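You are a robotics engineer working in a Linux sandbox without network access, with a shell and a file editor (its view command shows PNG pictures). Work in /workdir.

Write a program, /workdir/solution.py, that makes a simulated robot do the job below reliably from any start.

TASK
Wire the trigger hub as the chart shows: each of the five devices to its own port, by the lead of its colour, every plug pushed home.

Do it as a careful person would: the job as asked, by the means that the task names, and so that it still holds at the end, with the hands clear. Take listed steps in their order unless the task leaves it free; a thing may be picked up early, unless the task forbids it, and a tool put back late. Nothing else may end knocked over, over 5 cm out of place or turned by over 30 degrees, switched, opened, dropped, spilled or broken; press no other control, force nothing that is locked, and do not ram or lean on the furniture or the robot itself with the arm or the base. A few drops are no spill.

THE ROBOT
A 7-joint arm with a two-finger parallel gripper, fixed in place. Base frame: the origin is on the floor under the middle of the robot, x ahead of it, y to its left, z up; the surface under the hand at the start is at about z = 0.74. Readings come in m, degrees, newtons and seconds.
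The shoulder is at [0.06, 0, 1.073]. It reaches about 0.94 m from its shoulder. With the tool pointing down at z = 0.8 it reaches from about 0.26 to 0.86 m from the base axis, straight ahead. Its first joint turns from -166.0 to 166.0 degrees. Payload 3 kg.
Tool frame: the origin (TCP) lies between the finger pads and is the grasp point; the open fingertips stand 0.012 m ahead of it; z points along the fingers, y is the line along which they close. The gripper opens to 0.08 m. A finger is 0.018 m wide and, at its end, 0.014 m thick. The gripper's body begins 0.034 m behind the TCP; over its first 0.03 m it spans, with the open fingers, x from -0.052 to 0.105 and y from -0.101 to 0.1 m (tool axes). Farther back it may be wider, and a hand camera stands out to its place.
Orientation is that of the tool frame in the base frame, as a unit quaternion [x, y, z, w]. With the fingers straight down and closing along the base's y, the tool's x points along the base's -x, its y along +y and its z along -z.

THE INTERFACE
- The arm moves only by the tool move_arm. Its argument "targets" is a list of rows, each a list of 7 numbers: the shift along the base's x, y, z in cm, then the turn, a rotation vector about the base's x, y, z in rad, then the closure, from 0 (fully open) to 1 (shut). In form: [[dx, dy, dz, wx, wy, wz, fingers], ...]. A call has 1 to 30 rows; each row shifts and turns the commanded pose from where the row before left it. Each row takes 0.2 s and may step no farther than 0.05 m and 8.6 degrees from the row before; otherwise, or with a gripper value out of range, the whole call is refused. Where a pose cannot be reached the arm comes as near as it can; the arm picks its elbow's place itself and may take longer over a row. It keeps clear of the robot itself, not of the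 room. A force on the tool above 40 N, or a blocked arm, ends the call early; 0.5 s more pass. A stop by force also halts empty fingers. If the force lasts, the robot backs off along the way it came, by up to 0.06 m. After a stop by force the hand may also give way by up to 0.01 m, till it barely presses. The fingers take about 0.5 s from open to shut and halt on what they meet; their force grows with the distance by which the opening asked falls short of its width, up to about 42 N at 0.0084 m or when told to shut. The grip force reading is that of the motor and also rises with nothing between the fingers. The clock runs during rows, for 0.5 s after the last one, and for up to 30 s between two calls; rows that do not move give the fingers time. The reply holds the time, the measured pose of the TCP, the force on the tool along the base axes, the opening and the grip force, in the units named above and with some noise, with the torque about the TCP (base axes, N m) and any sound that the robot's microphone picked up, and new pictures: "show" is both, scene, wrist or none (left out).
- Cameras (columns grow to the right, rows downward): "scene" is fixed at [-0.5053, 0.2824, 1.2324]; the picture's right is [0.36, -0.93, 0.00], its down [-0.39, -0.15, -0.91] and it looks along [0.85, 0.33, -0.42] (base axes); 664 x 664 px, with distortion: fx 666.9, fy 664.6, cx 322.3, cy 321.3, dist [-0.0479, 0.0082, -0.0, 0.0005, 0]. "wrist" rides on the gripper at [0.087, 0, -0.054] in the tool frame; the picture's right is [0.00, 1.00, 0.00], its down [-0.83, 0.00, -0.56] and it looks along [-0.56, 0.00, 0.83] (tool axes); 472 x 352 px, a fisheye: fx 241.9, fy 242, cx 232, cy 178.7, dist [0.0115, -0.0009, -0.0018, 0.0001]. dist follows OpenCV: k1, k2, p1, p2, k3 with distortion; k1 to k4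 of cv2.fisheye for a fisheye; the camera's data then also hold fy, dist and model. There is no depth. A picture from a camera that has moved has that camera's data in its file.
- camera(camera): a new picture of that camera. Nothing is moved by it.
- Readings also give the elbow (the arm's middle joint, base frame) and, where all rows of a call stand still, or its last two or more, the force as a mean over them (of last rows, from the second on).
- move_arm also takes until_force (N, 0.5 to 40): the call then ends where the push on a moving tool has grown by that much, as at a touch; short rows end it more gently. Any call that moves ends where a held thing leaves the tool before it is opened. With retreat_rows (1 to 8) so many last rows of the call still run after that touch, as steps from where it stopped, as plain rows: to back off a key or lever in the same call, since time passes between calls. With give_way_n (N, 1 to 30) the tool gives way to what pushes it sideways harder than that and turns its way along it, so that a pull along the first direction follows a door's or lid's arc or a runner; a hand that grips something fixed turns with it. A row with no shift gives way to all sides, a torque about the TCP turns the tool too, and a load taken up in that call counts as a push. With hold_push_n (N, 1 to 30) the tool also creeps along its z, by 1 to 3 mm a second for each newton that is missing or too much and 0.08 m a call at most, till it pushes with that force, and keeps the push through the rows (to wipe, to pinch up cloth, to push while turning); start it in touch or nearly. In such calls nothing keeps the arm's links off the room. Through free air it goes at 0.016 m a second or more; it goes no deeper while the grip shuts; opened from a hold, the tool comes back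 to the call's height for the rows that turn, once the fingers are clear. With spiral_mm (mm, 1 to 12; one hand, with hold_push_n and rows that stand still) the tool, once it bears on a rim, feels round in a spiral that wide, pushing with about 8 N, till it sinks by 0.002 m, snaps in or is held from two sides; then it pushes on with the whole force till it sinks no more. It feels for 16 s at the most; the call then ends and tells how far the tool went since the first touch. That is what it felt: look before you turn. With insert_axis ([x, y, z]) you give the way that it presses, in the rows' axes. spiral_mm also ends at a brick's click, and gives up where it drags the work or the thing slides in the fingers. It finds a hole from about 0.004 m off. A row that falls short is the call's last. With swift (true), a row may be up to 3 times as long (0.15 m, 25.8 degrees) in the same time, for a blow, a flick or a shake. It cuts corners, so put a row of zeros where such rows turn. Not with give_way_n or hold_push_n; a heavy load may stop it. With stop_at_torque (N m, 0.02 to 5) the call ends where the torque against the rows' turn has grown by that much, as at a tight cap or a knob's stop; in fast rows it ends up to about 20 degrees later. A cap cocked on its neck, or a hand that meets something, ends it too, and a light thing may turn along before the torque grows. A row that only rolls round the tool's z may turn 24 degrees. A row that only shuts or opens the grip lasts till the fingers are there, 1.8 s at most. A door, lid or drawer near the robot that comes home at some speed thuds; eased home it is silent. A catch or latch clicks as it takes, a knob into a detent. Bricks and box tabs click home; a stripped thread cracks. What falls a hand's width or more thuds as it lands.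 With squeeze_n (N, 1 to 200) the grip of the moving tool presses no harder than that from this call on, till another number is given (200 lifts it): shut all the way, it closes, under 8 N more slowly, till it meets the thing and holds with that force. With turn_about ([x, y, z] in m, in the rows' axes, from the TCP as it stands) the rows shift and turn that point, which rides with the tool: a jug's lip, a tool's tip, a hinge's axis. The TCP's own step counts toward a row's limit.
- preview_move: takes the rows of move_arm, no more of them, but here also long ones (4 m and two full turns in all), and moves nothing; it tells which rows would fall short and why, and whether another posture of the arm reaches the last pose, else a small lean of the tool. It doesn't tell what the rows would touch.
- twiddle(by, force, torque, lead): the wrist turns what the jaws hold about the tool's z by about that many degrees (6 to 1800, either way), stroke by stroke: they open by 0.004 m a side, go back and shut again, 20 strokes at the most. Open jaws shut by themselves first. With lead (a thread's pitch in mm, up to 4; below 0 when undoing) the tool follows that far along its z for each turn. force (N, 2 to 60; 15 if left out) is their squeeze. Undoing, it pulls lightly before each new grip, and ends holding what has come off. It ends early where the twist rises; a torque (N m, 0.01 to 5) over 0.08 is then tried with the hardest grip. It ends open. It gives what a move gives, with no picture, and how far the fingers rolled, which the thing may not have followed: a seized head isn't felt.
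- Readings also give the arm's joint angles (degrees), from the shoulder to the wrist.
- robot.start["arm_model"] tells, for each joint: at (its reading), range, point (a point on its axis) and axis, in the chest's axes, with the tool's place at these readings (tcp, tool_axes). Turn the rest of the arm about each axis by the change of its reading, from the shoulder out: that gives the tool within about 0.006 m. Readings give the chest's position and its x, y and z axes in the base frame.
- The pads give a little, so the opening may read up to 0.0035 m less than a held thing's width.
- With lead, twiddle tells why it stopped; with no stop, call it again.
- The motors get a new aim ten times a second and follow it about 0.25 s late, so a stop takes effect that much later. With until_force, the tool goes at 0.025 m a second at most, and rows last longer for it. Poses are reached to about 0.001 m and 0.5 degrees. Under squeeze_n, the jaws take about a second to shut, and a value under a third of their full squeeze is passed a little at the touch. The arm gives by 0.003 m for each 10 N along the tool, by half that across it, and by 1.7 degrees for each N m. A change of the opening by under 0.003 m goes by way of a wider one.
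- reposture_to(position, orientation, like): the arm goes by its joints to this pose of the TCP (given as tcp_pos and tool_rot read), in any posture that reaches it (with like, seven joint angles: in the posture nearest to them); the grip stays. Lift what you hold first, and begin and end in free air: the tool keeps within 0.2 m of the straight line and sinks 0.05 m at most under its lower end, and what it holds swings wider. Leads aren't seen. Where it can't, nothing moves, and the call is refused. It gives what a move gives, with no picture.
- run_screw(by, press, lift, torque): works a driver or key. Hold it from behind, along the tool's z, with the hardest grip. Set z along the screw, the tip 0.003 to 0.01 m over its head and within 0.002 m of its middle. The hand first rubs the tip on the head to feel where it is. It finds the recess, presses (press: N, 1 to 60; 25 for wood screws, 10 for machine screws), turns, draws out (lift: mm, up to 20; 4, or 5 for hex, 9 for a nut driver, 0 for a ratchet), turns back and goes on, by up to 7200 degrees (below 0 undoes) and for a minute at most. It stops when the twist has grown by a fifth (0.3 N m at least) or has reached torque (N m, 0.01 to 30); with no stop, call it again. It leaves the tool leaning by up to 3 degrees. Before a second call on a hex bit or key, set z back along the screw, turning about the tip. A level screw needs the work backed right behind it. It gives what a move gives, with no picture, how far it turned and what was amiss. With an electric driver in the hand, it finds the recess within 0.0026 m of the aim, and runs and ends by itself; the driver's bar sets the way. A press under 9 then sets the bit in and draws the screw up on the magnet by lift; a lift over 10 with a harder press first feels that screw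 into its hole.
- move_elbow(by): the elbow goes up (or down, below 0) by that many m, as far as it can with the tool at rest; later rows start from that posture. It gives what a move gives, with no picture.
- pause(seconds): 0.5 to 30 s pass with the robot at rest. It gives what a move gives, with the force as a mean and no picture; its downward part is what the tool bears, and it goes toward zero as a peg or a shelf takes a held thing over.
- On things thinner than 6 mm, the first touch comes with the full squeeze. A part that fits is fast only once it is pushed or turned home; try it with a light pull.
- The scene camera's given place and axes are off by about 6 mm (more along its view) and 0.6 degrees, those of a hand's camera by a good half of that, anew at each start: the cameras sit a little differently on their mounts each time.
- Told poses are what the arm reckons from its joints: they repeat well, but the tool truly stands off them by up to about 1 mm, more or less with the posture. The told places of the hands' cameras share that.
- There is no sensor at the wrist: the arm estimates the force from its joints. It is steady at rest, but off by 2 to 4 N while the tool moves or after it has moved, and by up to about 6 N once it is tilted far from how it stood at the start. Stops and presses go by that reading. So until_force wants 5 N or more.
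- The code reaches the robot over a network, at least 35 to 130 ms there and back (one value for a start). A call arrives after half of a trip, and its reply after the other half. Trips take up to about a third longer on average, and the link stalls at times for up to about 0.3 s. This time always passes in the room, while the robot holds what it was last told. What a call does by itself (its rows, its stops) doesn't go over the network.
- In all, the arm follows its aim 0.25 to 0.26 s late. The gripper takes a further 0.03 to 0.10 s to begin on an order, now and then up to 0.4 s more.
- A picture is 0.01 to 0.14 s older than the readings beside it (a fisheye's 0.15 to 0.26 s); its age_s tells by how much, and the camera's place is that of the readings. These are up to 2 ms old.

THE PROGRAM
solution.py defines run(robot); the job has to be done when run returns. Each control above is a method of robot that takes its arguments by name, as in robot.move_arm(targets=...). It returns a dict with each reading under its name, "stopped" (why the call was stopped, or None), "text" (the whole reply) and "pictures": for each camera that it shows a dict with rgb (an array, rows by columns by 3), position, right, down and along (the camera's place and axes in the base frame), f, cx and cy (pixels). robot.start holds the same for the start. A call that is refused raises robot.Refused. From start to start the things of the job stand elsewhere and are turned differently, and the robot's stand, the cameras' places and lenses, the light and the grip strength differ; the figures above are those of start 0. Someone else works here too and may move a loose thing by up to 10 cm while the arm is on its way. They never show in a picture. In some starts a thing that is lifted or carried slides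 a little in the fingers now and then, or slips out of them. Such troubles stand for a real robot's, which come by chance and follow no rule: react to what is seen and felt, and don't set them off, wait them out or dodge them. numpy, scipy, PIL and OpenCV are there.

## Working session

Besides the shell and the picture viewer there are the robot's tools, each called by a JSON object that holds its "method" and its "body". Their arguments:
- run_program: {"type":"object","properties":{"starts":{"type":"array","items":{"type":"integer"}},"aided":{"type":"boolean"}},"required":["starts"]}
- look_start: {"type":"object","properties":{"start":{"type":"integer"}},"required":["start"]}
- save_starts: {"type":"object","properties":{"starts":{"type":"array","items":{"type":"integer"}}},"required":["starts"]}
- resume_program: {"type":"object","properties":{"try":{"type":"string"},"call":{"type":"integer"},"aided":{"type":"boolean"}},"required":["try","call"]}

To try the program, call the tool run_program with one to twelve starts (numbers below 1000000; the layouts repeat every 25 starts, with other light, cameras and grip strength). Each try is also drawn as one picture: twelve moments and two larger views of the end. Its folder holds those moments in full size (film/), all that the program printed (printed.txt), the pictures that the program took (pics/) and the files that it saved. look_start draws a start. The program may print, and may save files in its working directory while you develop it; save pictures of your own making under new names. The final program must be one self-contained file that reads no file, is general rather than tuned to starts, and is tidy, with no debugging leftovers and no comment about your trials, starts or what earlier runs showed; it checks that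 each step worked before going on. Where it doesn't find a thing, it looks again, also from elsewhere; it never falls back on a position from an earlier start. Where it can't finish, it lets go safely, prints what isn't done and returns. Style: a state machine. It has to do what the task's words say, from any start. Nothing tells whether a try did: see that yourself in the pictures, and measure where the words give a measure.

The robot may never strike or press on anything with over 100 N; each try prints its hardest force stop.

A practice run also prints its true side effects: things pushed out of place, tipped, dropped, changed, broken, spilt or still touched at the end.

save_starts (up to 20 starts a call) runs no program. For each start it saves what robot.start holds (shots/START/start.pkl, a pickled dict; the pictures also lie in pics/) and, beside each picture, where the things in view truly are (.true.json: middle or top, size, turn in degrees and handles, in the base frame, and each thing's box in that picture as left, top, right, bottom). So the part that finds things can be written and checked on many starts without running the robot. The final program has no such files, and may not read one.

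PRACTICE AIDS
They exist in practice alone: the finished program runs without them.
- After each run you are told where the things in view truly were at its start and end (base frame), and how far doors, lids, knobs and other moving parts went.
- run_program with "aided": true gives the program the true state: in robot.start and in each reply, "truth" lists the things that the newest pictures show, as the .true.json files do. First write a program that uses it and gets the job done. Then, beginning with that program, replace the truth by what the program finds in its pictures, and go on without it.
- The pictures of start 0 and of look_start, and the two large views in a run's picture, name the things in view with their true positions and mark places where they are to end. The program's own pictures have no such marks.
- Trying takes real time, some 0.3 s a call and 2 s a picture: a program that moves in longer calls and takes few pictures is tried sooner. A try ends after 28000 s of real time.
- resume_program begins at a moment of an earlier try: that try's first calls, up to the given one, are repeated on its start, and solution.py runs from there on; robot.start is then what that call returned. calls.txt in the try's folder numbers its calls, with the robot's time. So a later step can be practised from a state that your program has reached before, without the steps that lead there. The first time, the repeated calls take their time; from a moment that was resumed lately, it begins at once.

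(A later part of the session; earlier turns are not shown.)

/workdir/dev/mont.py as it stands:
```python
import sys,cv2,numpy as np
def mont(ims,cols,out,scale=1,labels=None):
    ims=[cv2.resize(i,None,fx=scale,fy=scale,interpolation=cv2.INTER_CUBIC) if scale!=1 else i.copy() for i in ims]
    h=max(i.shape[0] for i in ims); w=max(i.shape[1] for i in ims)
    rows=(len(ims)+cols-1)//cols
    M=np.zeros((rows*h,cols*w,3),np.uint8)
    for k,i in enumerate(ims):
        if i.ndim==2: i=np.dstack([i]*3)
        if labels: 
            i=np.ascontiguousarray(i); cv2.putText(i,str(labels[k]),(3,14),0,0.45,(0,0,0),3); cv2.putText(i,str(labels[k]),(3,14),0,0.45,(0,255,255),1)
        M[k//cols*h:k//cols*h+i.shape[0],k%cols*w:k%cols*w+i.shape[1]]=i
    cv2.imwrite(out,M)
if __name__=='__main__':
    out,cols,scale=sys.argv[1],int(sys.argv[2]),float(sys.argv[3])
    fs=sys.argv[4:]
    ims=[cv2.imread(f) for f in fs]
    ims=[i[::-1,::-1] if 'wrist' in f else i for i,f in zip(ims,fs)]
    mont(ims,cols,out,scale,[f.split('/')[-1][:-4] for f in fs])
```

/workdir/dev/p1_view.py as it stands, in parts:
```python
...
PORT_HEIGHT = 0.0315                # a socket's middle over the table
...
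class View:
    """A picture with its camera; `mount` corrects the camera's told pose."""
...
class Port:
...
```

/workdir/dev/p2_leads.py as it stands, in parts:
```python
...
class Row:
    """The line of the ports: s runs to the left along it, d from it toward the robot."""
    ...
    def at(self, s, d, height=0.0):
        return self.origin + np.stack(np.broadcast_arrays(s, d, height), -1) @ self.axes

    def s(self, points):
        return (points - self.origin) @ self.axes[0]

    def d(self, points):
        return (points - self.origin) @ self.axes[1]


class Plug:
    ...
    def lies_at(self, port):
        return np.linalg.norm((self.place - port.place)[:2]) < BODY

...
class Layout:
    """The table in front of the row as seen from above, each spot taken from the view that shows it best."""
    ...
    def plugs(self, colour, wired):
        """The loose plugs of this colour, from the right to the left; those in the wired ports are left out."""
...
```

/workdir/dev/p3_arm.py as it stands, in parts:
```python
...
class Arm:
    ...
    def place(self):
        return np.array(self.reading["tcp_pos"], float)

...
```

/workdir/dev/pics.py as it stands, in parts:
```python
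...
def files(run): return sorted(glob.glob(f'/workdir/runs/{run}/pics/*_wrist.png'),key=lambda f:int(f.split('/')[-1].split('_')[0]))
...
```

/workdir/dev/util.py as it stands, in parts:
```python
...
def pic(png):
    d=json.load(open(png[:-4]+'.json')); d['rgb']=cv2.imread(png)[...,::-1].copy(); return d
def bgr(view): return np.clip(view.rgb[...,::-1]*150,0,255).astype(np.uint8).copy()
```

```bash
cd /workdir/dev && cat p5_job.py
```

```text
# ----------------------------------------------------------- the state machine
CARRY_HEIGHT = 0.062                # of the TCP, with a plug on its way to a port
SIGHTING_GAP = 0.095                # this far from its port a held plug, tipped down, shows against the table
MAX_EFFORT = 24                     # moves spent on one lead before it is given up
MAX_SETBACKS = 60
MAX_STEPS = 900


class Job:
    """Each state is a method that returns the next state, or None at the end."""

    def __init__(self, robot):
        self.arm = Arm(robot)
        self.row = None
        self.ports = []
        self.layout = None
        self.plugs = {}                             # colour -> its loose plugs at the last look
        self.lanes = {}                             # colour -> the distance of its lane from the row
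        self.effort = collections.Counter()
        self.tried = []                             # moves made so far
        self.move = None                            # the move under way
        self.port = None                            # the port being wired
        self.held = None                            # the held plug: its middle in the tool's axes, and its pitch
        self.home = None                            # where the held thing was picked up
        self.attempts = 0                           # at pushing the held plug in
        self.surveyed = False
        self.setbacks = 0

    def run(self):
        state = self.find_row
        for _ in range(MAX_STEPS):
            try:
                state = state()
            except (Setback, self.arm.robot.Refused) as trouble:
                print(f"{state.__name__}: {trouble}")
                self.setbacks += 1
                state = self.recover if self.setbacks < MAX_SETBACKS else None
            if state is None:
                break
        self.finish()

    # ---- helpers
    def facing(self, s, d, height, lean, turn=0):
        """A pose that faces the row; the angles are in degrees."""
        return Pose(self.row.at(s, d, height), self.row.yaw + np.radians(turn), np.radians(lean))

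    def view_from(self, pose, opening=MAX_OPENING):
        self.arm.travel(pose, opening)
        return self.arm.look()

    def ports_of(self, colour):
        return sorted((port for port in self.ports if port.colour == colour), key=lambda port: self.row.s(port.place))

    def open_ports(self, colour):
        return [port for port in self.ports_of(colour) if not port.wired]

    def sight_ports(self, view):
        for port in self.ports:
            pixel = fit_plate(view, port.colour, port.place, self.row.yaw)
            if pixel is not None:
                port.sightings.append((view, pixel))

    def calibrate(self):
        yaw, self.arm.mount = adjust(self.ports, self.row.yaw, self.arm.mount)
        self.row = Row(self.ports[2].place, yaw)

    def search_views(self):
        """The pictures at hand, then new ones all round the front of the robot."""
        yield View(self.arm.robot.start["pictures"]["scene"])
        yield self.arm.look()
        for azimuth in np.radians([90, 45, 0, -45, 135]):
            yield self.view_from(Pose(at_height(0.45 * heading(azimuth), 0.26), azimuth, 0.0))

    def best(self, moves):
        """The cheapest move; one like an earlier one on the same spot counts as dearer."""
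        def cost(move):
            return move.cost + sum(1.5 for old in self.tried if old.kind == move.kind
                                   and np.linalg.norm(old.pose.place - move.pose.place) < 0.012)
        return min(moves, key=cost, default=None)

    def close_up(self, move, pose, opening):
        """Look at the spot of a move from a pose near it; returns the plug as it lies now, and the picture."""
        plug, view = move.plug, self.view_from(pose, opening)
        self.layout = Layout(self.row, self.layout.views + [view])
        found = plug.fitted([view], LYING)
        if found.match > 0.6 and np.linalg.norm(found.place - plug.place) < 0.012:
            return found, view
        cord = self.layout.cord(plug)
        near = cord[np.linalg.norm(cord - move.pose.place, axis=1) < 0.04]
        if move.offset < 0.05 or self.layout.sample(self.layout.mask(plug.colour), near).sum() < 3:
            raise Setback(f"the {plug.colour} lead is not where it was")
        return plug, view

    def lower_to(self, pose, firm=10):
        """Come down to a pose at the table, the last of the way gently; tells by how much something stops it."""
        self.arm.settle(pose._replace(place=pose.place + 0.013 * UP), 0.0006)
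        self.arm.shift(pose.place - self.arm.place, 0.002, until_force=firm)
        return self.arm.place[2] - pose.place[2]

    def shut_on(self, width, pose):
        self.arm.grip(0.0)
        self.home = pose
        if not min(width, PLUG_HEIGHT) - 0.0035 < self.arm.width < width + 0.001:
            raise Setback(f"the fingers shut to {self.arm.width * 1000:.0f} mm on a thing of {width * 1000:.0f} mm")

    def carry(self, pose, height):
        """Carry the held thing at this height to above a pose, turning it only where the hand has room."""
        start = self.arm.pose._replace(place=at_height(self.arm.place, height))
        end = pose._replace(place=at_height(pose.place, height))
        outward = [p._replace(place=p.place - max(ROOM - self.row.d(p.place), 0) * heading(self.row.yaw))
                   for p in (start, end)]
        self.arm.follow([start, *outward, end], 0.025)

    def set_down(self, pose):
        self.carry(pose, 0.055)
        self.arm.follow([pose._replace(place=pose.place + 0.014 * UP)], 0.02)
        self.arm.shift(pose.place - self.arm.place, 0.003, until_force=8)
        self.let_go()

    def let_go(self):
        self.arm.grip(min(self.arm.width + PLAY, MAX_OPENING))
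        self.home = self.held = None

    # ---- finding the ports
    def find_row(self):
        for view in self.search_views():
            hub = find_hub(view)
            if hub is not None:
                self.row = Row(*hub[:2])
                view = self.view_from(self.facing(0, 0.19, 0.24, -10))
                hub = find_hub(view)
            if hub is not None:
                self.row = Row(*hub[:2])
                self.ports = [Port(colour, True, self.row.at((index - 2) * PORT_PITCH, 0, PORT_HEIGHT))
                              for index, colour in enumerate(hub[2])]
                self.sight_ports(view)
                return self.find_devices
        print("The hub was not found.")
        return None

    def find_devices(self):
        for pose in [(0, 0.11, 0.14, -22), (0.035, 0.11, 0.08, 8, -40), (-0.035, 0.11, 0.08, 8, 40)]:
            self.arm.follow([self.facing(*pose)])
            self.sight_ports(self.arm.look())
        self.calibrate()
        views, places = [], {}
        for s in (0.23, -0.24, -0.36, -0.15, 0.15, 0.36):
            views.append(self.view_from(self.facing(s, 0.13, 0.14, 12)))
            places = {colour: find_device(views, colour, self.ports[2].place, self.row.yaw) for colour in COLOURS}
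            if len(views) > 1 and all(place is not None for place in places.values()):
                break
        devices = [Port(colour, False, place) for colour, place in places.items() if place is not None]
        self.ports += devices
        for view in views:
            self.sight_ports(view)
        return self.measure_ports

    def measure_ports(self):
        """Look at each port from where the hand will stand when it wires that port."""
        ports = sorted(self.ports, key=lambda port: self.row.s(port.place))
        self.arm.travel(self.facing(self.row.s(ports[0].place), 0.08, 0.08, 25), MAX_OPENING)
        for port in ports:
            for aside, d in ((0, 0.055), (0.01, 0.075), (-0.01, 0.1)):
                self.arm.follow([self.facing(self.row.s(port.place) + aside, d, 0.055, 25)])
                seen = len(port.sightings)
                self.sight_ports(self.arm.look())
                if len(port.sightings) > seen:
                    break
        self.calibrate()
        self.surveyed = True
        return self.look

    # ---- deciding
    def look(self):
        """Map the leads from above, with more views where a plug is missing."""
        side = 0.18 if self.row.s(self.arm.place) > 0 else -0.18
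        views = []
        for s, d, height in [(side, 0.205, 0.25), (-side, 0.205, 0.25), (0, 0.13, 0.2), (0.33, 0.24, 0.2),
                             (-0.33, 0.24, 0.2)]:
            views.append(self.view_from(self.facing(s, d, height, -17), 0.0))
            if len(views) > 1:
                self.layout = Layout(self.row, views)
                self.find_plugs()
                if all(len(self.plugs[colour]) >= len(self.open_ports(colour)) for colour in self.pending()):
                    break
        self.arm.straighten()
        doubtful = [port for port in self.ports if self.effort[port.colour] < MAX_EFFORT and (
            len(self.plugs[port.colour]) != len(self.open_ports(port.colour))
            or any(plug.lies_at(port) for plug in self.plugs[port.colour]))]
        if doubtful:
            self.inspect(doubtful)
            self.find_plugs()
        return self.choose

    def find_plugs(self):
        self.plugs = {colour: self.layout.plugs(colour, [port for port in self.ports_of(colour) if port.wired])
                      for colour in COLOURS}

    def pending(self):
        return [colour for colour in COLOURS
                if len(self.ports_of(colour)) == 2 and self.open_ports(colour) and self.effort[colour] < MAX_EFFORT]

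    def depth(self, colour):
        return np.mean([self.row.d(plug.place) for plug in self.plugs[colour]])

    def choose(self):
        """Finish a lead that is begun; else lay out the waiting leads; else begin the one nearest the row."""
        for port in self.ports:
            if port.wired and not port.done and self.effort[port.colour] < MAX_EFFORT:
                self.port = port
                self.effort[port.colour] += 1
                return self.press_home
        pending = [colour for colour in self.pending() if self.plugs[colour]]
        if not pending:
            return self.verify
        begun = [colour for colour in pending if len(self.open_ports(colour)) == 1]
        self.move = None if begun else self.parking_move(pending)
        if self.move is None:
            colour = min(begun or pending, key=self.depth)
            self.port = self.open_ports(colour)[0]
            self.move = self.wiring_move(self.plugs[colour][0])
        else:
            colour = self.move.plug.colour
        self.effort[colour] += 1
        if self.move is None:
            return self.look
        self.tried.append(self.move)
        return {"sweep": self.sweep, "wire": self.pick}.get(self.move.kind, self.relay)

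    def parking_move(self, pending):
        """The next move that brings the leads into their lanes, the outer and upper leads first."""
        whole = [colour for colour in pending if len(self.plugs[colour]) == 2]
        while True:
            waiting = [colour for colour in whole if colour not in self.lanes]
            for colour in [colour for colour in self.lanes if colour in whole and self.effort[colour] < 8]:
                newest = colour == list(self.lanes)[-1] and not any(port.wired for port in self.ports)
                move = self.best(self.lane_moves(colour, 0.015 if newest else max(self.lanes[colour] - 0.2, 0.04)))
                if move is not None:
                    return move
            if not waiting:
                return None
            over = {colour: set().union(*map(self.layout.lying_over, self.plugs[colour])) for colour in waiting}
            colour = max(waiting, key=self.depth)
            for _ in waiting:
                colour = max([other for other in waiting if other in over[colour]], key=self.depth, default=colour)
            self.lanes[colour] = LANES[len(self.lanes)]

    def lane_moves(self, colour, tolerance):
        """Moves for the plugs of a lead that lie nearer to the row than its lane."""
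        row, lane, plugs = self.row, self.lanes[colour], self.plugs[colour]
        left = np.clip(row.s(self.ports_of(colour)[0].place) + np.sqrt((LEAD_SPAN - 0.02) ** 2 - lane ** 2), 0.08, 0.31)
        moves = []
        for plug, other, side, s in zip(plugs, plugs[::-1], (-1, 1), (left - LEAD_SPAN, left)):
            if row.d(plug.place) > lane - tolerance and (tolerance > 0.02 or row.d(plug.place) < lane + 0.025):
                continue
            if abs(row.d(other.place) - lane) < 0.025:
                s = np.clip(row.s(other.place) + side * (LEAD_SPAN + 0.015), -0.4, 0.36)
            trailing = side * (s - row.s(plug.place)) < 0
            options = carry_moves(self.layout, plug, row.at(s, lane), row.yaw + side * np.pi / 2)
            moves += [move._replace(cost=move.cost + 0.4 * trailing) for move in options + sweep_moves(self.layout, plug)]
        return moves

    def wiring_move(self, plug):
        """Take the plug for its port if the hand has room there; else first bring it to where it has."""
        pose = wiring_grip(self.layout, plug, *grip_for(self.port, self.row.yaw))
        moves = [] if pose is None else [Move(-2.0, "wire", plug, 0.0, pose, None)]
        wired = [port.place for port in self.ports_of(plug.colour) if port.wired]
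        anchors = wired + [other.place for other in self.plugs[plug.colour] if other is not plug] + [self.port.place]
        moves += carry_moves(self.layout, plug, *clear_spot(self.layout, plug, anchors[0], bool(wired)))
        return self.best(moves + sweep_moves(self.layout, plug))

    # ---- laying out
    def sweep(self):
        """Push a lead out from the row with the shut fingers."""
        arm, move = self.arm, self.move
        s = self.row.s(move.pose.place)
        plug, _ = self.close_up(move, self.facing(s, max(self.row.d(move.pose.place), 0.06), 0.085, 15), 0.0)
        move = min(sweep_moves(self.layout, plug), key=lambda m: abs(m.offset - move.offset), default=None)
        if move is None:
            raise Setback("there is no room for the fingers behind the lead")
        down = tool_axes(self.row.yaw, LEAN)[:, 2]
        arm.follow([move.pose._replace(place=move.pose.place - 0.06 * down)])
        arm.settle(move.pose._replace(place=move.pose.place - 0.016 * down), 0.0006)
        arm.shift(move.pose.place - arm.place, 0.002, until_force=8)
        if arm.place[2] > move.pose.place[2] + 0.003:
            raise Setback("the fingers came down on something")
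        arm.shift(at_height(move.goal.place, arm.place[2] - TABLE_Z) - arm.place, 0.012)
        arm.shift(0.006 * heading(self.row.yaw), 0.006)
        return self.look

    def relay(self):
        """Take a lead by its plug or its cord, and lay it down elsewhere."""
        move = self.move
        width = CORD if move.kind == "cord" else plug_width(move.plug.colour)
        opening = width + PLAY + 0.004 * (move.kind == "cord")
        plug, _ = self.close_up(move, move.pose._replace(place=at_height(move.pose.place, 0.07)), opening)
        flip = np.pi * (abs(wrap(move.pose.yaw - move.plug.yaw)) > np.pi / 2)
        goal_yaw = move.goal.yaw - flip
        options = carry_moves(self.layout, plug, move.goal.place + move.offset * heading(goal_yaw), goal_yaw)
        move = min([m for m in options if m.kind == move.kind and abs(wrap(m.pose.yaw - move.pose.yaw)) < 0.6],
                   key=lambda m: m.cost + 30 * abs(m.offset - move.offset), default=None)
        if move is None:
            raise Setback("there is no room for the fingers beside the lead")
        if self.lower_to(move.pose) > 0.003:
            raise Setback("the fingers came down on something")
        self.shut_on(width, move.pose)
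        on_edge = self.arm.width < width - 0.0035
        self.set_down(move.goal)
        return self.topple if on_edge else self.look

    def topple(self):
        """Push over the flat plug that stands on its narrow side between the open fingers."""
        arm = self.arm
        arm.follow([Pose(at_height(arm.place, touch_height(0) + 0.0145), arm.pose.yaw, 0.0)], 0.01)
        sideways = leftward(arm.pose.yaw)
        arm.shift(0.02 * sideways * np.copysign(1, sideways @ heading(self.row.yaw)), 0.004)
        return self.look

    # ---- wiring
    def pick(self):
        """Take a plug, straight and level, in the grip in which it goes into its port."""
        arm, plug, grip = self.arm, self.move.plug, grip_for(self.port, self.row.yaw)
        width = plug_width(plug.colour)
        plug, above = self.close_up(self.move, Pose(at_height(plug.place, 0.07), plug.yaw, 0.0), width + PLAY)
        pose = wiring_grip(self.layout, plug, *grip)
        if pose is None:
            raise Setback("there is no room for the fingers beside the plug")
        arm.follow([pose._replace(place=at_height(pose.place, 0.045))])
        plug = plug.fitted([above, arm.look()], RESTING)
        if plug.match < 0.6 or plug.place[2] > TABLE_Z + PLUG_HEIGHT / 2 + 0.003:
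            raise Setback("the plug does not lie flat on the table")
        pose = wiring_grip(self.layout, plug, *grip) or pose
        if self.lower_to(pose) > 0.0015:
            raise Setback("the fingers came down on something")
        self.shut_on(width, pose)
        if arm.width < width - 0.0035:
            self.let_go()
            return self.topple
        self.take(Plug(plug.colour, at_height(plug.place, PLUG_HEIGHT / 2), plug.yaw), centred=True)
        self.attempts = 0
        self.carry(self.tip_pose(SIGHTING_GAP), CARRY_HEIGHT)
        return self.aim

    def take(self, plug, centred=False):
        """Note how a plug sits in the fingers."""
        middle = self.arm.axes.T @ (plug.place - self.arm.place)
        self.held = middle * [1, not centred, 1], plug.pitch - self.arm.pose.lean

    def held_plug(self):
        (middle, pitch), pose = self.held, self.arm.pose
        return Plug(self.port.colour, pose.place + self.arm.axes @ middle, pose.yaw, pose.lean + pitch)

    def tip_pose(self, gap, height=None):
        """The pose that holds the plug level in line with its port, the tip `gap` short of the port's face."""
        middle, pitch = self.held
        goal = self.port.place - (gap + TIP[self.port.colour] + BODY / 2) * heading(self.row.yaw)
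        place = goal - tool_axes(self.row.yaw, -pitch) @ middle
        return Pose(place if height is None else at_height(place, height), self.row.yaw, -pitch)

    def gap(self):
        """How far the held plug's body is from the port's face."""
        return self.row.d(self.held_plug().tip) - self.row.d(self.port.place) + TIP[self.port.colour]

    def aim(self):
        """See how the plug sits in the fingers now, and set its tip before the port."""
        arm = self.arm
        arm.follow([self.tip_pose(SIGHTING_GAP, CARRY_HEIGHT)._replace(lean=0.0)])
        view, expected = arm.look(), self.held_plug()
        plug, slid = (expected.fitted([view], slack) for slack in (HELD, SLID))
        if plug.match < 0.65 or not -0.11 < slid.pitch - expected.pitch < 0.05:
            plug = slid
        if plug.match < 0.6 or not LEAN - 0.06 < arm.pose.lean - plug.pitch < LEAN + 0.2:
            raise Setback("the plug has slid in the fingers")
        self.take(plug)
        arm.follow([self.tip_pose(gap, CARRY_HEIGHT - 0.004) for gap in (0.06, 0.02)] + [self.tip_pose(0.005)], 0.02)
        arm.settle(self.tip_pose(0.005), 0.0003)
        return self.insert

    def insert(self):
        """Push the plug in till it snaps home, feeling round for the socket if the tip lands on its rim."""
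        arm, way = self.arm, heading(self.row.yaw)
        arm.snapped = False
        self.attempts += 1
        arm.shift((self.gap() + 0.007) * way, 0.0012, until_force=18)
        if not arm.snapped and arm.reading["stopped"]:
            arm.send([arm.row()] * 5, hold_push_n=20, spiral_mm=4, insert_axis=way.tolist())
        if arm.snapped or self.gap() < TIP[self.port.colour] - 0.005:
            return self.release
        if self.attempts > 2:
            raise Setback(f"the plug did not go into {self.port}")
        arm.follow([arm.pose._replace(place=arm.place - 0.018 * way), self.tip_pose(SIGHTING_GAP, CARRY_HEIGHT)], 0.015)
        return self.aim

    def release(self):
        arm, port = self.arm, self.port
        port.firm = arm.snapped or port.wired
        arm.shift(-0.002 * heading(self.row.yaw), 0.002)
        self.let_go()
        arm.follow([arm.pose._replace(place=arm.place - 0.045 * arm.axes[:, 2])], 0.02)
        self.inspect([port])
        return self.look

    def press_home(self):
        """Take hold of a plug that stands out of its port, to push it home."""
        arm, port, (back, lean) = self.arm, self.port, GRIPS[-1]
        plug = Plug(port.colour, port.place - (port.gap + BODY / 2) * heading(self.row.yaw), self.row.yaw)
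        pose = Pose(plug.place + (BODY / 2 - back) * heading(plug.yaw) + 0.008 * UP, plug.yaw, lean + 0.05)
        arm.travel(pose._replace(place=pose.place - 0.04 * tool_axes(pose.yaw, pose.lean)[:, 2]),
                   plug_width(port.colour) + PLAY)
        if self.lower_to(pose) > 0.003:
            raise Setback("the fingers came down on something")
        self.shut_on(plug_width(port.colour), None)
        self.take(plug)
        self.attempts = 2
        return self.insert

    # ---- checking
    def inspect(self, ports):
        """Look along the row to see whether each of these ports holds its plug, and how far that stands out."""
        for port in sorted(ports, key=lambda port: self.row.s(port.place)):
            poses = [self.facing(self.row.s(port.place) - side * 0.03, 0.04, HOVER, 25, side * 90) for side in (1, -1)]
            pose = min(poses, key=lambda pose: (not in_reach(pose), abs(wrist_turn(pose.place, pose.yaw))))
            port.wired, port.gap = seating(self.view_from(pose, 0.0), port, self.row.yaw)

    def verify(self):
        self.inspect(self.ports)
        loose = any(port.wired and not port.done and self.effort[port.colour] < MAX_EFFORT for port in self.ports)
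        self.effort.update(self.pending())
        return self.look if self.pending() or loose else None

    def recover(self):
        """Lay down or let go of what the hand holds, and get clear."""
        arm, home = self.arm, self.home
        self.home = None
        if home is not None and arm.width > 0.001 and arm.place[2] > home.place[2] + 0.005:
            if self.row.d(arm.place) < 0.06:
                arm.shift(-0.025 * heading(self.row.yaw), 0.005)
            self.set_down(home._replace(place=home.place + 0.001 * UP))
        elif arm.opening == 0.0:
            self.let_go()
        arm.shift(-0.04 * arm.axes[:, 2], 0.02)
        arm.shift(off_base(arm.place) - arm.place, 0.02)
        return self.look if self.surveyed else self.find_row

    def finish(self):
        arm = self.arm
        try:
            if self.home is not None:
                self.recover()
            if self.row is not None:
                arm.travel(self.facing(0, 0.2, 0.25, 0), MAX_OPENING)
        except (Setback, arm.robot.Refused) as trouble:
            print(f"finish: {trouble}")
        undone = [colour for colour in COLOURS if sum(port.done for port in self.ports if port.colour == colour) < 2]
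        print("Not wired at both ends: " + ", ".join(undone) if undone else "All five devices are wired to the hub.")


def run(robot):
    Job(robot).run()
```

```bash
cd /workdir/dev && cat dbg.py build.sh lg.sh stats.py sub.py pics.py util.py t7.py; ls /workdir /workdir/runs | head -80
```

```text
# ======================= development hooks =======================
import functools
_J=None
def _t(): return _J.arm.reading['time_s']
MAX_SETBACKS=14; MAX_EFFORT=16
_N=[0]; _P=[]
def log(*a):
    with open('log.txt','a') as f: print('[%d|%.0f|p%d]'%(_N[0],_t(),len(_P)),*a,file=f)
def sd(p): return '(%.3f,%.3f)'%(_J.row.s(p),_J.row.d(p))
def _truth(plug):
    T=[t for t in _J.arm.reading.get('truth',[]) if t['name']==plug.colour+' plug']
    if not T: return ''
    t=min(T,key=lambda t:np.linalg.norm(np.array(t['centre'])-plug.place))
    y=np.radians(t['yaw']+90)
    if abs(wrap(y-plug.yaw))>np.pi/2: y+=np.pi
    p=np.array(t['centre'])+(0.0195-TIP[plug.colour]/2-0.014)*heading(y)
    p[2]=np.mean(t['foot_top_z'])
    return 'err %s yaw %.0f pitch %.1f tilt %s ft %s'%(np.round(plug.axes.T@(plug.place-p)*1000,1),np.degrees(wrap(plug.yaw-y)),np.degrees(plug.pitch),t['tilt'],t['foot_top_z'])
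_fit=Plug.fitted
def _fitted(self,views,slack,**k):
    r=_fit(self,views,slack,**k)
    if views[-1].place[2]<0.97 and slack is not SEATED:
        nm=[k for k in ('LYING','RESTING','HELD','SLID','SEATED') if globals()[k] is slack]
        log('   fit',nm,self.colour,'m=%.2f'%r.match,'d',np.round(self.axes.T@(r.place-self.place)*1000,1),'%.1f %.1f'%(np.degrees(r.yaw-self.yaw),np.degrees(r.pitch-self.pitch)),_truth(r), '| prior',_truth(self) if nm==['HELD'] else '')
    if slack is HELD or (slack is SEATED):
        import pickle
        pickle.dump(dict(kind='HELD' if slack is HELD else 'SEATED',reading={k:v for k,v in _J.arm.reading.items()},mount=_J.arm.mount,plug=(self.colour,self.place,self.yaw,self.pitch),yaw=_J.row.yaw,ports=[(p.colour,p.place) for p in _J.ports]),open('fit_%04d.pkl'%_N[0],'wb'))
    return r
Plug.fitted=_fitted
_seat=seating
def seating(view,port,yaw):
    home=Plug(port.colour, port.place - BODY / 2 * heading(yaw), yaw); f=_fit(home,[view],SEATED,up_to=0.016)
    log('   seat m=%.2f'%f.match,np.round(home.axes.T@(f.place-home.place)*1000,1))
    return _seat(view,port,yaw)
_str=Arm.straighten
def _straighten(self):
    q=self.reading['joint angles']; t=_t(); p=self.place; _str(self)
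    if _t()>t: log('   straighten',q,'->',self.reading['joint angles'],'%.1fs'%(_t()-t),np.round(self.place-p,3))
Arm.straighten=_straighten
_send=Arm.send
_STD=('time_s','tcp_pos','tool_rot','force','wrist_torque','grip_width','gripper_force','joint angles','elbow','chest position','chest axes',"joints allow a turn about the tool's z of",'stops so far')
def _sendlog(self,rows,**o):
    r=_send(self,rows,**o); _N[0]+=(len(rows)+29)//30
    if 'show' in o: _P.append(_N[0])
    ex=[x[:220] for x in self.reading['text'].split('\n') if x.split(':')[0] not in _STD and x.strip() and 'picture' not in x and 'truth' not in x and not x.startswith('mean force')]
    if _J.row is not None and (ex or 'until_force' in o or 'hold_push_n' in o or not r):
        log('   send',{k:v for k,v in o.items() if k!='insert_axis'},sd(self.place),'h=%.4f'%(self.place[2]-TABLE_Z),'F',np.round(_J.row.axes@self.force,1),'w',self.width,ex)
    return r
Arm.send=_sendlog
PAL=np.array([[0,0,255],[0,200,255],[0,160,0],[255,80,0],[200,0,160],[230,230,230]],np.uint8)
def _map(J):
    im=PAL[J.layout.label].copy(); row=J.row
    px=lambda p:(int((row.s(p)-MAP_S[0])/CELL),int((row.d(p)-MAP_D[0])/CELL))
    for c in COLOURS:
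        for p in J.plugs[c]: cv2.line(im,px(p.place),px(p.tip),(0,0,0),2)
    m=J.move
    if m is not None:
        cv2.circle(im,px(m.pose.place),14,(0,0,0),2)
        if m.goal is not None: cv2.arrowedLine(im,px(m.pose.place),px(m.goal.place),(90,90,90),2,tipLength=0.08)
    im=cv2.resize(np.ascontiguousarray(im[:,::-1]),None,fx=0.5,fy=0.5,interpolation=cv2.INTER_AREA)
    cv2.putText(im,'%d %s'%(_N[0],m.kind if m else ''),(3,222),0,0.5,(0,0,0),1)
    cv2.imwrite('map_%04d.png'%_N[0],im)
def _wrap(name):
    f=getattr(Job,name)
    @functools.wraps(f)
    def g(self,*a):
        try: r=f(self,*a)
        except Exception as e:
            log(name,'RAISED',repr(e)); raise
        if name=='choose':
            m=self.move; _map(self)
            log('choose ->',r.__name__, m and (m.kind,m.plug.colour,'%.3f'%m.offset,sd(m.pose.place),'%.0f'%np.degrees(wrap(m.pose.yaw-self.row.yaw)),m.goal and sd(m.goal.place),'%.2f'%m.cost),'q',self.arm.reading['joint angles'])
        elif name=='measure_ports':
            log('mount',np.round(self.arm.mount[:3]*1000,1),np.round(np.degrees(self.arm.mount[3:]),2),self.row.origin,np.degrees(self.row.yaw),[(p.colour[0],sd(p.place),round(p.place[2],4),len(p.sightings)) for p in self.ports])
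        elif name=='insert': log('insert',str(self.port),'snap',self.arm.snapped,'gap %.1f'%(self.gap()*1000),'->',r.__name__)
        elif name=='inspect': log('inspect',[(str(p),p.wired,round(p.gap,4)) for p in a[0]])
        return r
    setattr(Job,name,g)
for _n in 'find_row find_devices measure_ports look choose sweep relay topple pick aim insert release press_home verify recover inspect'.split():
    if hasattr(Job,_n): _wrap(_n)
def run(robot):
    global _J
    _pm=robot.preview_move
    _J=Job(robot); _J.run()
    print('time',_t(),'effort',dict(_J.effort),'setbacks',_J.setbacks)
#!/bin/bash
cd /workdir/dev
cat p1_view.py p2_leads.py p3_arm.py p4_plan.py p5_job.py "$@" > ../solution.py
python3 -m pyflakes ../solution.py 2>/dev/null; python3 -c "import ast;ast.parse(open('../solution.py').read())"; wc -l ../solution.py
#!/bin/bash
# lg.sh run [from-line]
cut -c1-${W:-230} /workdir/runs/$1/log.txt | sed -e 's/stopped in row \([0-9]*\): the force on the tool changed.*/STOP \1/' -e 's/ q \[.*//' | tail -n +${2:-1}
import sys,re,glob
for run in sys.argv[1:]:
    L=open(run+'/log.txt').read().split('\n'); print('==',run)
    seats=[]
    for i,l in enumerate(L):
        if "['HELD']" in l:
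            m=re.search(r"HELD'\] (\w+) m=(\S+) d (\[.*?\]) \S+ (\S+) err (\[.*?\]) yaw (\S+) pitch (\S+) tilt (\S+) .*prior err (\[.*?\])",l)
            n=re.search(r"SLID'\] (\w+) m=(\S+) d (\[.*?\]) \S+ (\S+) err (\[.*?\])",L[i+1])
            if m and n: print(l.split(']')[0],m[1],'H m',m[2],'d',m[3],'err',m[5],'| S m',n[2],'d',n[3],n[4],'| tilt',m[8],'prior',m[9])
            elif not m: print(l[:70],'|',L[i+1][15:75])
        if '] insert' in l:
            sp=any('spiral' in x for x in L[i-2:i]); nx=[x for x in L[i:i+3] if 'seat' in x]
            print('      ',l.split('] ',1)[1][11:],'SPIRAL' if sp else '',nx[0].split('seat')[1] if nx else '')
        if 'RAISED' in l: print('   !!',l[:150])
def sub(f,*pairs):
    s=open(f).read()
    for a,b in pairs:
        assert s.count(a)==1,(f,a,s.count(a))
        s=s.replace(a,b)
    open(f,'w').write(s)
def between(f,a,b,new):
    s=open(f).read(); i=s.index(a); j=s.index(b,i) if b else len(s)
    open(f,'w').write(s[:i]+new+s[j:])
# usage: pics.py run cols scale idx...   (idx = p-number of the log)
import sys,glob,cv2
from mont import mont
def files(run): return sorted(glob.glob(f'/workdir/runs/{run}/pics/*_wrist.png'),key=lambda f:int(f.split('/')[-1].split('_')[0]))
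if __name__=='__main__':
    fs=files(sys.argv[1]); idx=[]
    for a in sys.argv[4:]:
        idx+=list(range(int(a.split('-')[0]),int(a.split('-')[-1])+1))
    mont([cv2.imread(fs[i])[::-1,::-1] for i in idx],int(sys.argv[2]),'/workdir/tmp/m.png',float(sys.argv[3]),['p%d %s'%(i,fs[i].split('/')[-1][:-10]) for i in idx])
import json,cv2,numpy as np,glob
from mont import mont
def pic(png):
    d=json.load(open(png[:-4]+'.json')); d['rgb']=cv2.imread(png)[...,::-1].copy(); return d
def bgr(view): return np.clip(view.rgb[...,::-1]*150,0,255).astype(np.uint8).copy()
exec(open('p1_view.py').read()+open('p2_leads.py').read())
from util import *
from pics import files
import time
mount=np.r_[np.array([2.7,0.3,3.1])/1000,np.radians([-0.26,-0.2,-0.31])]
row=Row(np.array([0.6803,-0.1353]),0.0)
S=dict(red=(.084,.185),blue=(.042,.29),yellow=(0,-.17),green=(-.084,-.245),purple=(-.042,-.325))
for f in files('007_start1')[-12:]:
    v=View(pic(f),mount)
    if abs(v.place[2]-0.955)>0.02: continue
    for c in S:
        for s in S[c]:
            if abs(s-row.s(v.place))<0.055:
                t=time.time(); print(f[-14:],c,s,seating(v,Port(c,True,row.at(s,0,PORT_HEIGHT)),0.0),round(time.time()-t,2))
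/workdir:
dev
pics
runs
shots
solution.py
start0
tmp

/workdir/runs:
002_start1
003_start1
004_start1
005_start1
006_start0
006_start1
006_start7
006_start8
007_start1
007_start7
008_start1
008_start3
008_start7
008_start8
009_start0
009_start1
010_start0
010_start1
010_start3
010_start8
011_start0
011_start1
011_start3
011_start8
012_start0
012_start1
012_start2
012_start4
012_start5
012_start6
012_start7
012_start9
```

```bash
cd /workdir/dev && grep -n "p6[0-9]\]" ../runs/012_start0/log.txt | cut -c1-220 | head -50; cat > t8.py <<'E'
exec(open('p1_view.py').read()+open('p2_leads.py').read())
from util import *
from pics import files
mount=np.r_[np.array([1.2,0.5,1.5])/1000,np.radians([0.2,-0.17,0.16])]
row=Row(np.array([0.23456,0.72957]),np.radians(90.02))
fs=files('012_start0')
views=[View(pic(fs[i]),mount) for i in (65,66)]
L=Layout(row,views)
port=Port('yellow',False,row.at(-0.170,0,PORT_HEIGHT))
for p in L.plugs('yellow',[]): print(row.s(p.place),row.d(p.place),p.place[2],np.degrees(p.yaw),p.match,p.lies_at(port))
PAL=np.array([[0,0,255],[0,200,255],[0,160,0],[255,80,0],[200,0,160],[230,230,230]],np.uint8)
im=PAL[L.label][:,::-1]
a=np.hstack([bgr(v)[::-1,::-1] for v in views])
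out=np.zeros((im.shape[0]+a.shape[0],max(im.shape[1],a.shape[1]),3),np.uint8)
out[:im.shape[0],:im.shape[1]]=im; out[im.shape[0]:,:a.shape[1]]=a
cv2.imwrite('/workdir/tmp/m.png',out)
E
python3 t8.py
```

```text
58:[233|402|p60] choose -> pick ('wire', 'yellow', '0.000', '(-0.226,0.157)', '-90', None, '-2.00') q [83.5, 11.0, 7.3, 114.4, -1.0, 71.8, 1.3]
59:[235|408|p61]    fit ['LYING'] yellow m=1.00 d [ 0.4  1.3 -0. ] -0.2 -0.0 err [-0.7  1.  -0. ] yaw -1 pitch -0.0 tilt 90 ft [0.74, 0.753] | prior 
60:[237|410|p62]    fit ['RESTING'] yellow m=1.00 d [ 0.7 -0.  -0.4] -0.1 -1.5 err [-0.1  0.9 -0.4] yaw -1 pitch -1.5 tilt 90 ft [0.74, 0.753] | prior 
61:[239|413|p62]    send {'until_force': 10} (-0.228,0.155) h=0.0156 F [ 1.  -1.4  0.6] w 0.0211 []
62:[243|420|p63]    fit ['HELD'] yellow m=0.77 d [-0.4 -0.7 -0.5] -0.2 -0.3 err [-0.3 -0.4  0.1] yaw 3 pitch -25.5 tilt 65 ft [0.773, 0.808] | prior err [0.1 0.2 0.6] yaw 3 pitch -25.3 tilt 65 ft [0.773, 0.808]
63:[243|420|p63]    fit ['SLID'] yellow m=0.98 d [-2.8 -0.4  0.3] -0.3 -3.5 err [-2.7 -0.2  0.7] yaw 3 pitch -28.8 tilt 65 ft [0.773, 0.808] | prior 
64:[249|430|p63]    send {'until_force': 18} (-0.170,0.019) h=0.0410 F [ 0.8  1.8 -1.1] w 0.0117 ['heard: snap', "stopped in row 21: the force on the tool changed by as much as was asked; the commanded pose now lies on t
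65:[249|430|p63] insert the yellow port of the device snap True gap -1.0 -> release
66:[254|439|p64]    seat m=1.00 [ 1.5 -0.8  0. ]
67:[254|439|p64] inspect [('the yellow port of the device', True, 0.0)]
68:[258|449|p66]    straighten [66.3, 11.6, 25.3, 114.7, -4.5, 71.7, 4.0] -> [91.8, 10.6, -1.5, 114.8, 0.6, 71.6, 0.2] 1.8s [-0. -0.  0.]
69:[260|454|p67]    seat m=1.00 [ 1.1 -0.6  0. ]
70:[262|461|p68]    seat m=0.23 [20.  -0.1  0. ]
71:[262|461|p68] inspect [('the yellow port of the hub', False, 0.0), ('the yellow port of the device', True, 0.0)]
72:[262|461|p68] choose -> sweep ('sweep', 'yellow', '0.094', '(-0.167,0.053)', '0', '(-0.167,0.135)', '2.30') q [37.7, 59.4, 46.6, 72.7, -16.3, 69.1, -103.4]
73:[264|466|p69]    fit ['LYING'] yellow m=0.45 d [-7.5 16.5 -0. ] 13.7 -0.0 err [ 13.3  -9.4 -25.5] yaw -14 pitch -0.0 tilt 90 ft [0.765, 0.779] | prior 
74:[270|472|p69]    send {'until_force': 8} (-0.143,0.042) h=0.0155 F [-0.1  0.1 -1.7] w 0.0 []
0.1766081818910915 0.16085451037821552 0.7464999996223272 172.51313270531676 1.0 False
```

View /workdir/tmp/m.png

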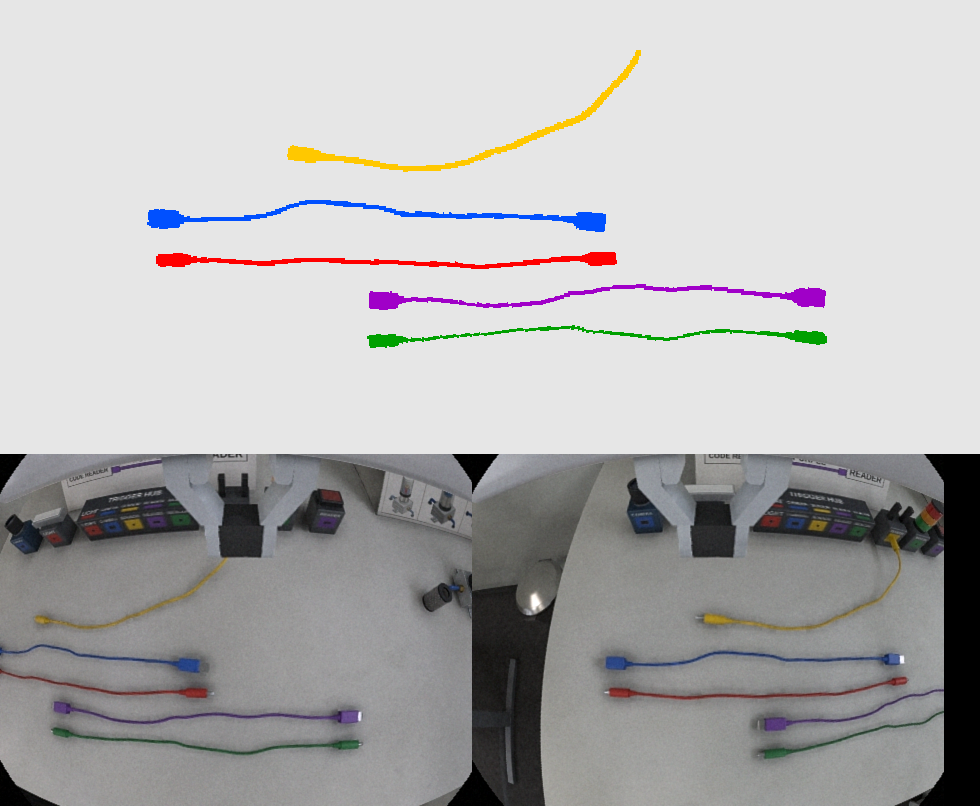

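```bash
cd /workdir/dev && cat >> util.py <<'E'
from scipy.spatial.transform import Rotation as _R
def reading_of(p,width=0.0):
    """tool pose from the told camera pose"""
    C=np.array([p['right'],p['down'],p['along']],float); u,_,vt=np.linalg.svd(C); C=u@vt
    a=np.arctan2(0.56,0.83)
    T=np.array([[0,1,0],[-np.cos(a),0,-np.sin(a)],[-np.sin(a),0,np.cos(a)]])
    A=C.T@T
    return dict(tcp_pos=np.array(p['position'])-A@np.array([0.087,0,-0.054]),tool_rot=_R.from_matrix(A).as_quat(),grip_width=width)
E
sed -i 's/views=\[View(pic(fs\[i\]),mount) for/views=[View(pic(fs[i]),mount,reading_of(pic(fs[i]))) for/' t8.py && python3 t8.py
```

```text
-0.20106932280205503 0.0032832530969340696 0.7465000071214077 61.89662861589414 0.6730769230769231 False
0.1766081818910915 0.16085451037821552 0.7464999996223272 172.51313270531676 1.0 False
```

View /workdir/tmp/m.png

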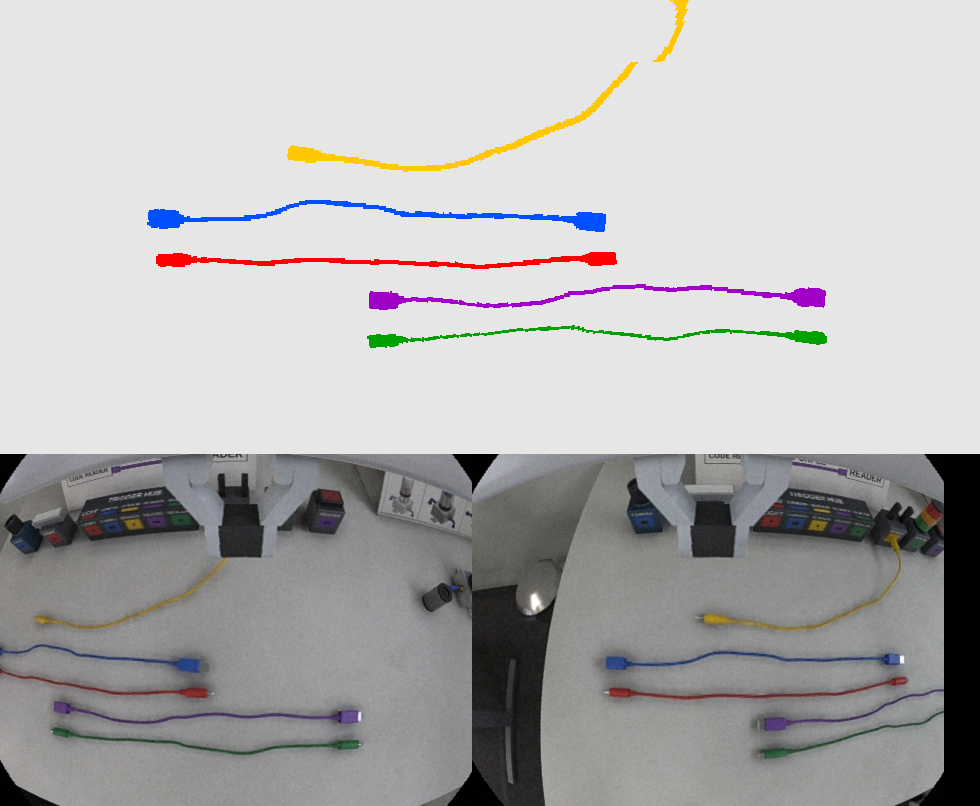

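```bash
cd /workdir/dev && grep -n "RAISED\|straighten\|out of reach" ../runs/012_start9/log.txt | cut -c1-420 | head -14; echo; grep -n "RAISED" ../runs/012_start6/log.txt | cut -c1-200 | head; grep -n -B8 -A14 "press_home" ../runs/012_start6/log.txt | cut -c1-330 | head -50
```

```text
2:[37|56|p18]    straighten [82.0, -22.4, -110.8, 116.4, -29.9, 74.6, -14.4] -> [-28.1, 8.8, -6.0, 117.9, -9.6, 68.2, -29.3] 4.3s [0. 0. 0.]
11:[68|114|p24]    straighten [40.1, 47.3, -86.2, 116.2, 35.2, 77.0, -62.9] -> [-28.6, 8.7, -5.6, 118.0, -9.5, 67.9, -29.5] 3.3s [0.001 0.    0.   ]
20:[97|169|p30]    straighten [-23.2, -7.4, 28.3, 136.3, 5.3, 67.3, 1.4] -> [2.5, -6.6, 2.9, 136.4, 2.2, 67.2, 4.0] 2.0s [ 0.    -0.001  0.   ]
32:[140|243|p39]    straighten [-36.8, -9.3, 41.7, 136.7, 7.7, 67.2, -0.5] -> [5.2, -7.0, 0.4, 136.9, 1.6, 66.6, 4.6] 2.3s [ 0. -0.  0.]
40:[167|291|p45]    straighten [11.9, 12.3, -48.0, 118.4, -0.8, 66.9, -36.4] -> [-29.5, 8.5, -4.8, 118.2, -9.4, 67.8, -30.0] 2.4s [-0. -0.  0.]
48:[194|337|p51]    straighten [-20.0, -7.3, 25.3, 136.4, 4.7, 67.3, 1.8] -> [3.2, -6.6, 2.4, 136.4, 1.9, 67.3, 4.2] 1.9s [-0.     0.     0.001]
70:[262|455|p66]    straighten [-70.6, -23.8, 73.1, 135.5, 23.2, 71.8, -13.8] -> [4.4, -6.7, 1.1, 136.6, 1.9, 67.2, 4.2] 3.3s [-0.  0.  0.]
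78:[275|479|p69] relay RAISED Setback('the arm was stopped: stopped in row 8: the force on the tool passed its limit at 48 N (the readings are from after the stop); the commanded pose is now the measured one')
85:[291|507|p74] sweep RAISED Setback('the yellow lead is not where it was')
86:[298|519|p76]    straighten [47.4, -8.7, -41.1, 136.3, -3.9, 67.3, 9.4] -> [6.7, -6.6, -1.1, 136.3, 1.6, 67.3, 4.8] 2.3s [-0. -0.  0.]
102:[325|587|p84] sweep RAISED Setback('the yellow lead is not where it was')
103:[332|599|p86]    straighten [33.6, -7.2, -27.6, 136.2, -1.5, 67.3, 7.2] -> [10.4, -6.3, -4.8, 136.2, 1.2, 67.3, 4.8] 1.9s [ 0. -0. -0.]
111:[345|624|p89] relay RAISED Setback('the arm was stopped: stopped in row 12: the force on the tool passed its limit at 45 N (the readings are from after the stop); the commanded pose is now the measured one')
118:[361|653|p94] sweep RAISED Setback('the yellow lead is not where it was')

71:[255|452|p67] relay RAISED Setback('the arm was stopped: stopped in row 8: the force on the tool passed its limit at 46 N (the readings are from after the stop); the commanded pose is now the measu
86:[287|528|p75] release RAISED Setback('the arm fell short of its goal')
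96:[307|568|p84] sweep RAISED Setback('the yellow lead is not where it was')
103:[320|594|p89] sweep RAISED Setback('the yellow lead is not where it was')
109:[333|617|p94] sweep RAISED Setback('the yellow lead is not where it was')
120:[354|659|p103] sweep RAISED Setback('the yellow lead is not where it was')
126:[367|683|p108] sweep RAISED Setback('the yellow lead is not where it was')
133:[380|708|p113] sweep RAISED Setback('the yellow lead is not where it was')
139:[393|734|p118] sweep RAISED Setback('the yellow lead is not where it was')
146:[406|760|p123] sweep RAISED Setback('the yellow lead is not where it was')
73-[267|472|p70]    seat m=1.00 [ 1.2 -1.5 -0. ]
74-[269|475|p71]    seat m=0.27 [18.7 -0.1  0. ]
75-[269|475|p71] inspect [('the yellow port of the hub', False, 0.0), ('the yellow port of the device', True, 0.0)]
76-[269|475|p71] choose -> look None q [-21.9, 35.6, -9.7, 94.9, 29.9, 66.8, -136.6]
77-[273|486|p73]    straighten [19.2, -7.3, -25.6, 136.5, -5.6, 67.2, -2.9] -> [-2.4, -6.6, -4.3, 136.5, -2.9, 67.0, -5.2] 1.9s [-0. -0.  0.]
78-[275|491|p74]    seat m=0.96 [ 2.6 -1.2 -0. ]
79-[277|495|p75]    seat m=0.31 [18.9 -0.1  0. ]
80-[277|495|p75] inspect [('the yellow port of the hub', False, 0.0), ('the yellow port of the device', True, np.float64(0.0047))]
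81:[277|495|p75] choose -> press_home None q [-34.3, 35.0, 5.0, 95.8, 21.1, 63.8, -131.8]
82-[281|503|p75]    send {'until_force': 10} (-0.170,0.032) h=0.0401 F [ 0.9 -0.7  1. ] w 0.0211 []
83-[283|507|p75]    send {'until_force': 18} (-0.170,0.028) h=0.0401 F [ 1.8 -0.2  1.3] w 0.0115 ["stopped in row 10: the force on the tool changed by as much as was asked; the commanded pose now lies on the row's line, as far along as the tool got"]
84-[284|524|p75]    send {'hold_push_n': 20, 'spiral_mm': 4} (-0.171,0.027) h=0.0425 F [14.8  9.8 -5.7] w 0.0115 ['the tool went since the first touch: [0.001, -0.0008, 0.0025]']
85-[284|524|p75] insert the yellow port of the device snap False gap 0.2 -> release
86-[287|528|p75] release RAISED Setback('the arm fell short of its goal')
87-[295|543|p78]    seat m=1.00 [-1.2 -1.  -0. ]
88-[297|546|p79]    seat m=0.27 [19.1 -0.1  0. ]
89-[297|546|p79] inspect [('the yellow port of the hub', False, 0.0), ('the yellow port of the device', True, 0.0)]
90-[297|546|p79] choose -> look None q [-23.9, 35.4, -7.3, 95.0, 28.1, 66.2, -135.9]
91-[303|560|p82]    seat m=1.00 [-0.9 -1.1 -0. ]
92-[305|563|p83]    seat m=0.27 [18.9  0.1  0. ]
93-[305|563|p83] inspect [('the yellow port of the hub', False, 0.0), ('the yellow port of the device', True, 0.0)]
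94-[305|563|p83] choose -> sweep ('sweep', 'yellow', '0.102', '(-0.172,0.061)', '0', '(-0.172,0.135)', '2.38') q [-18.5, 36.2, -14.0, 94.5, 32.3, 67.9, -138.0]
95-[307|568|p84]    fit ['LYING'] yellow m=0.19 d [-0.2 31.   0. ] -7.8 0.0 err [ 19.6   5.9 -26. ] yaw -29 pitch 0.0 tilt 89 ft [0.765, 0.78] | prior 
```

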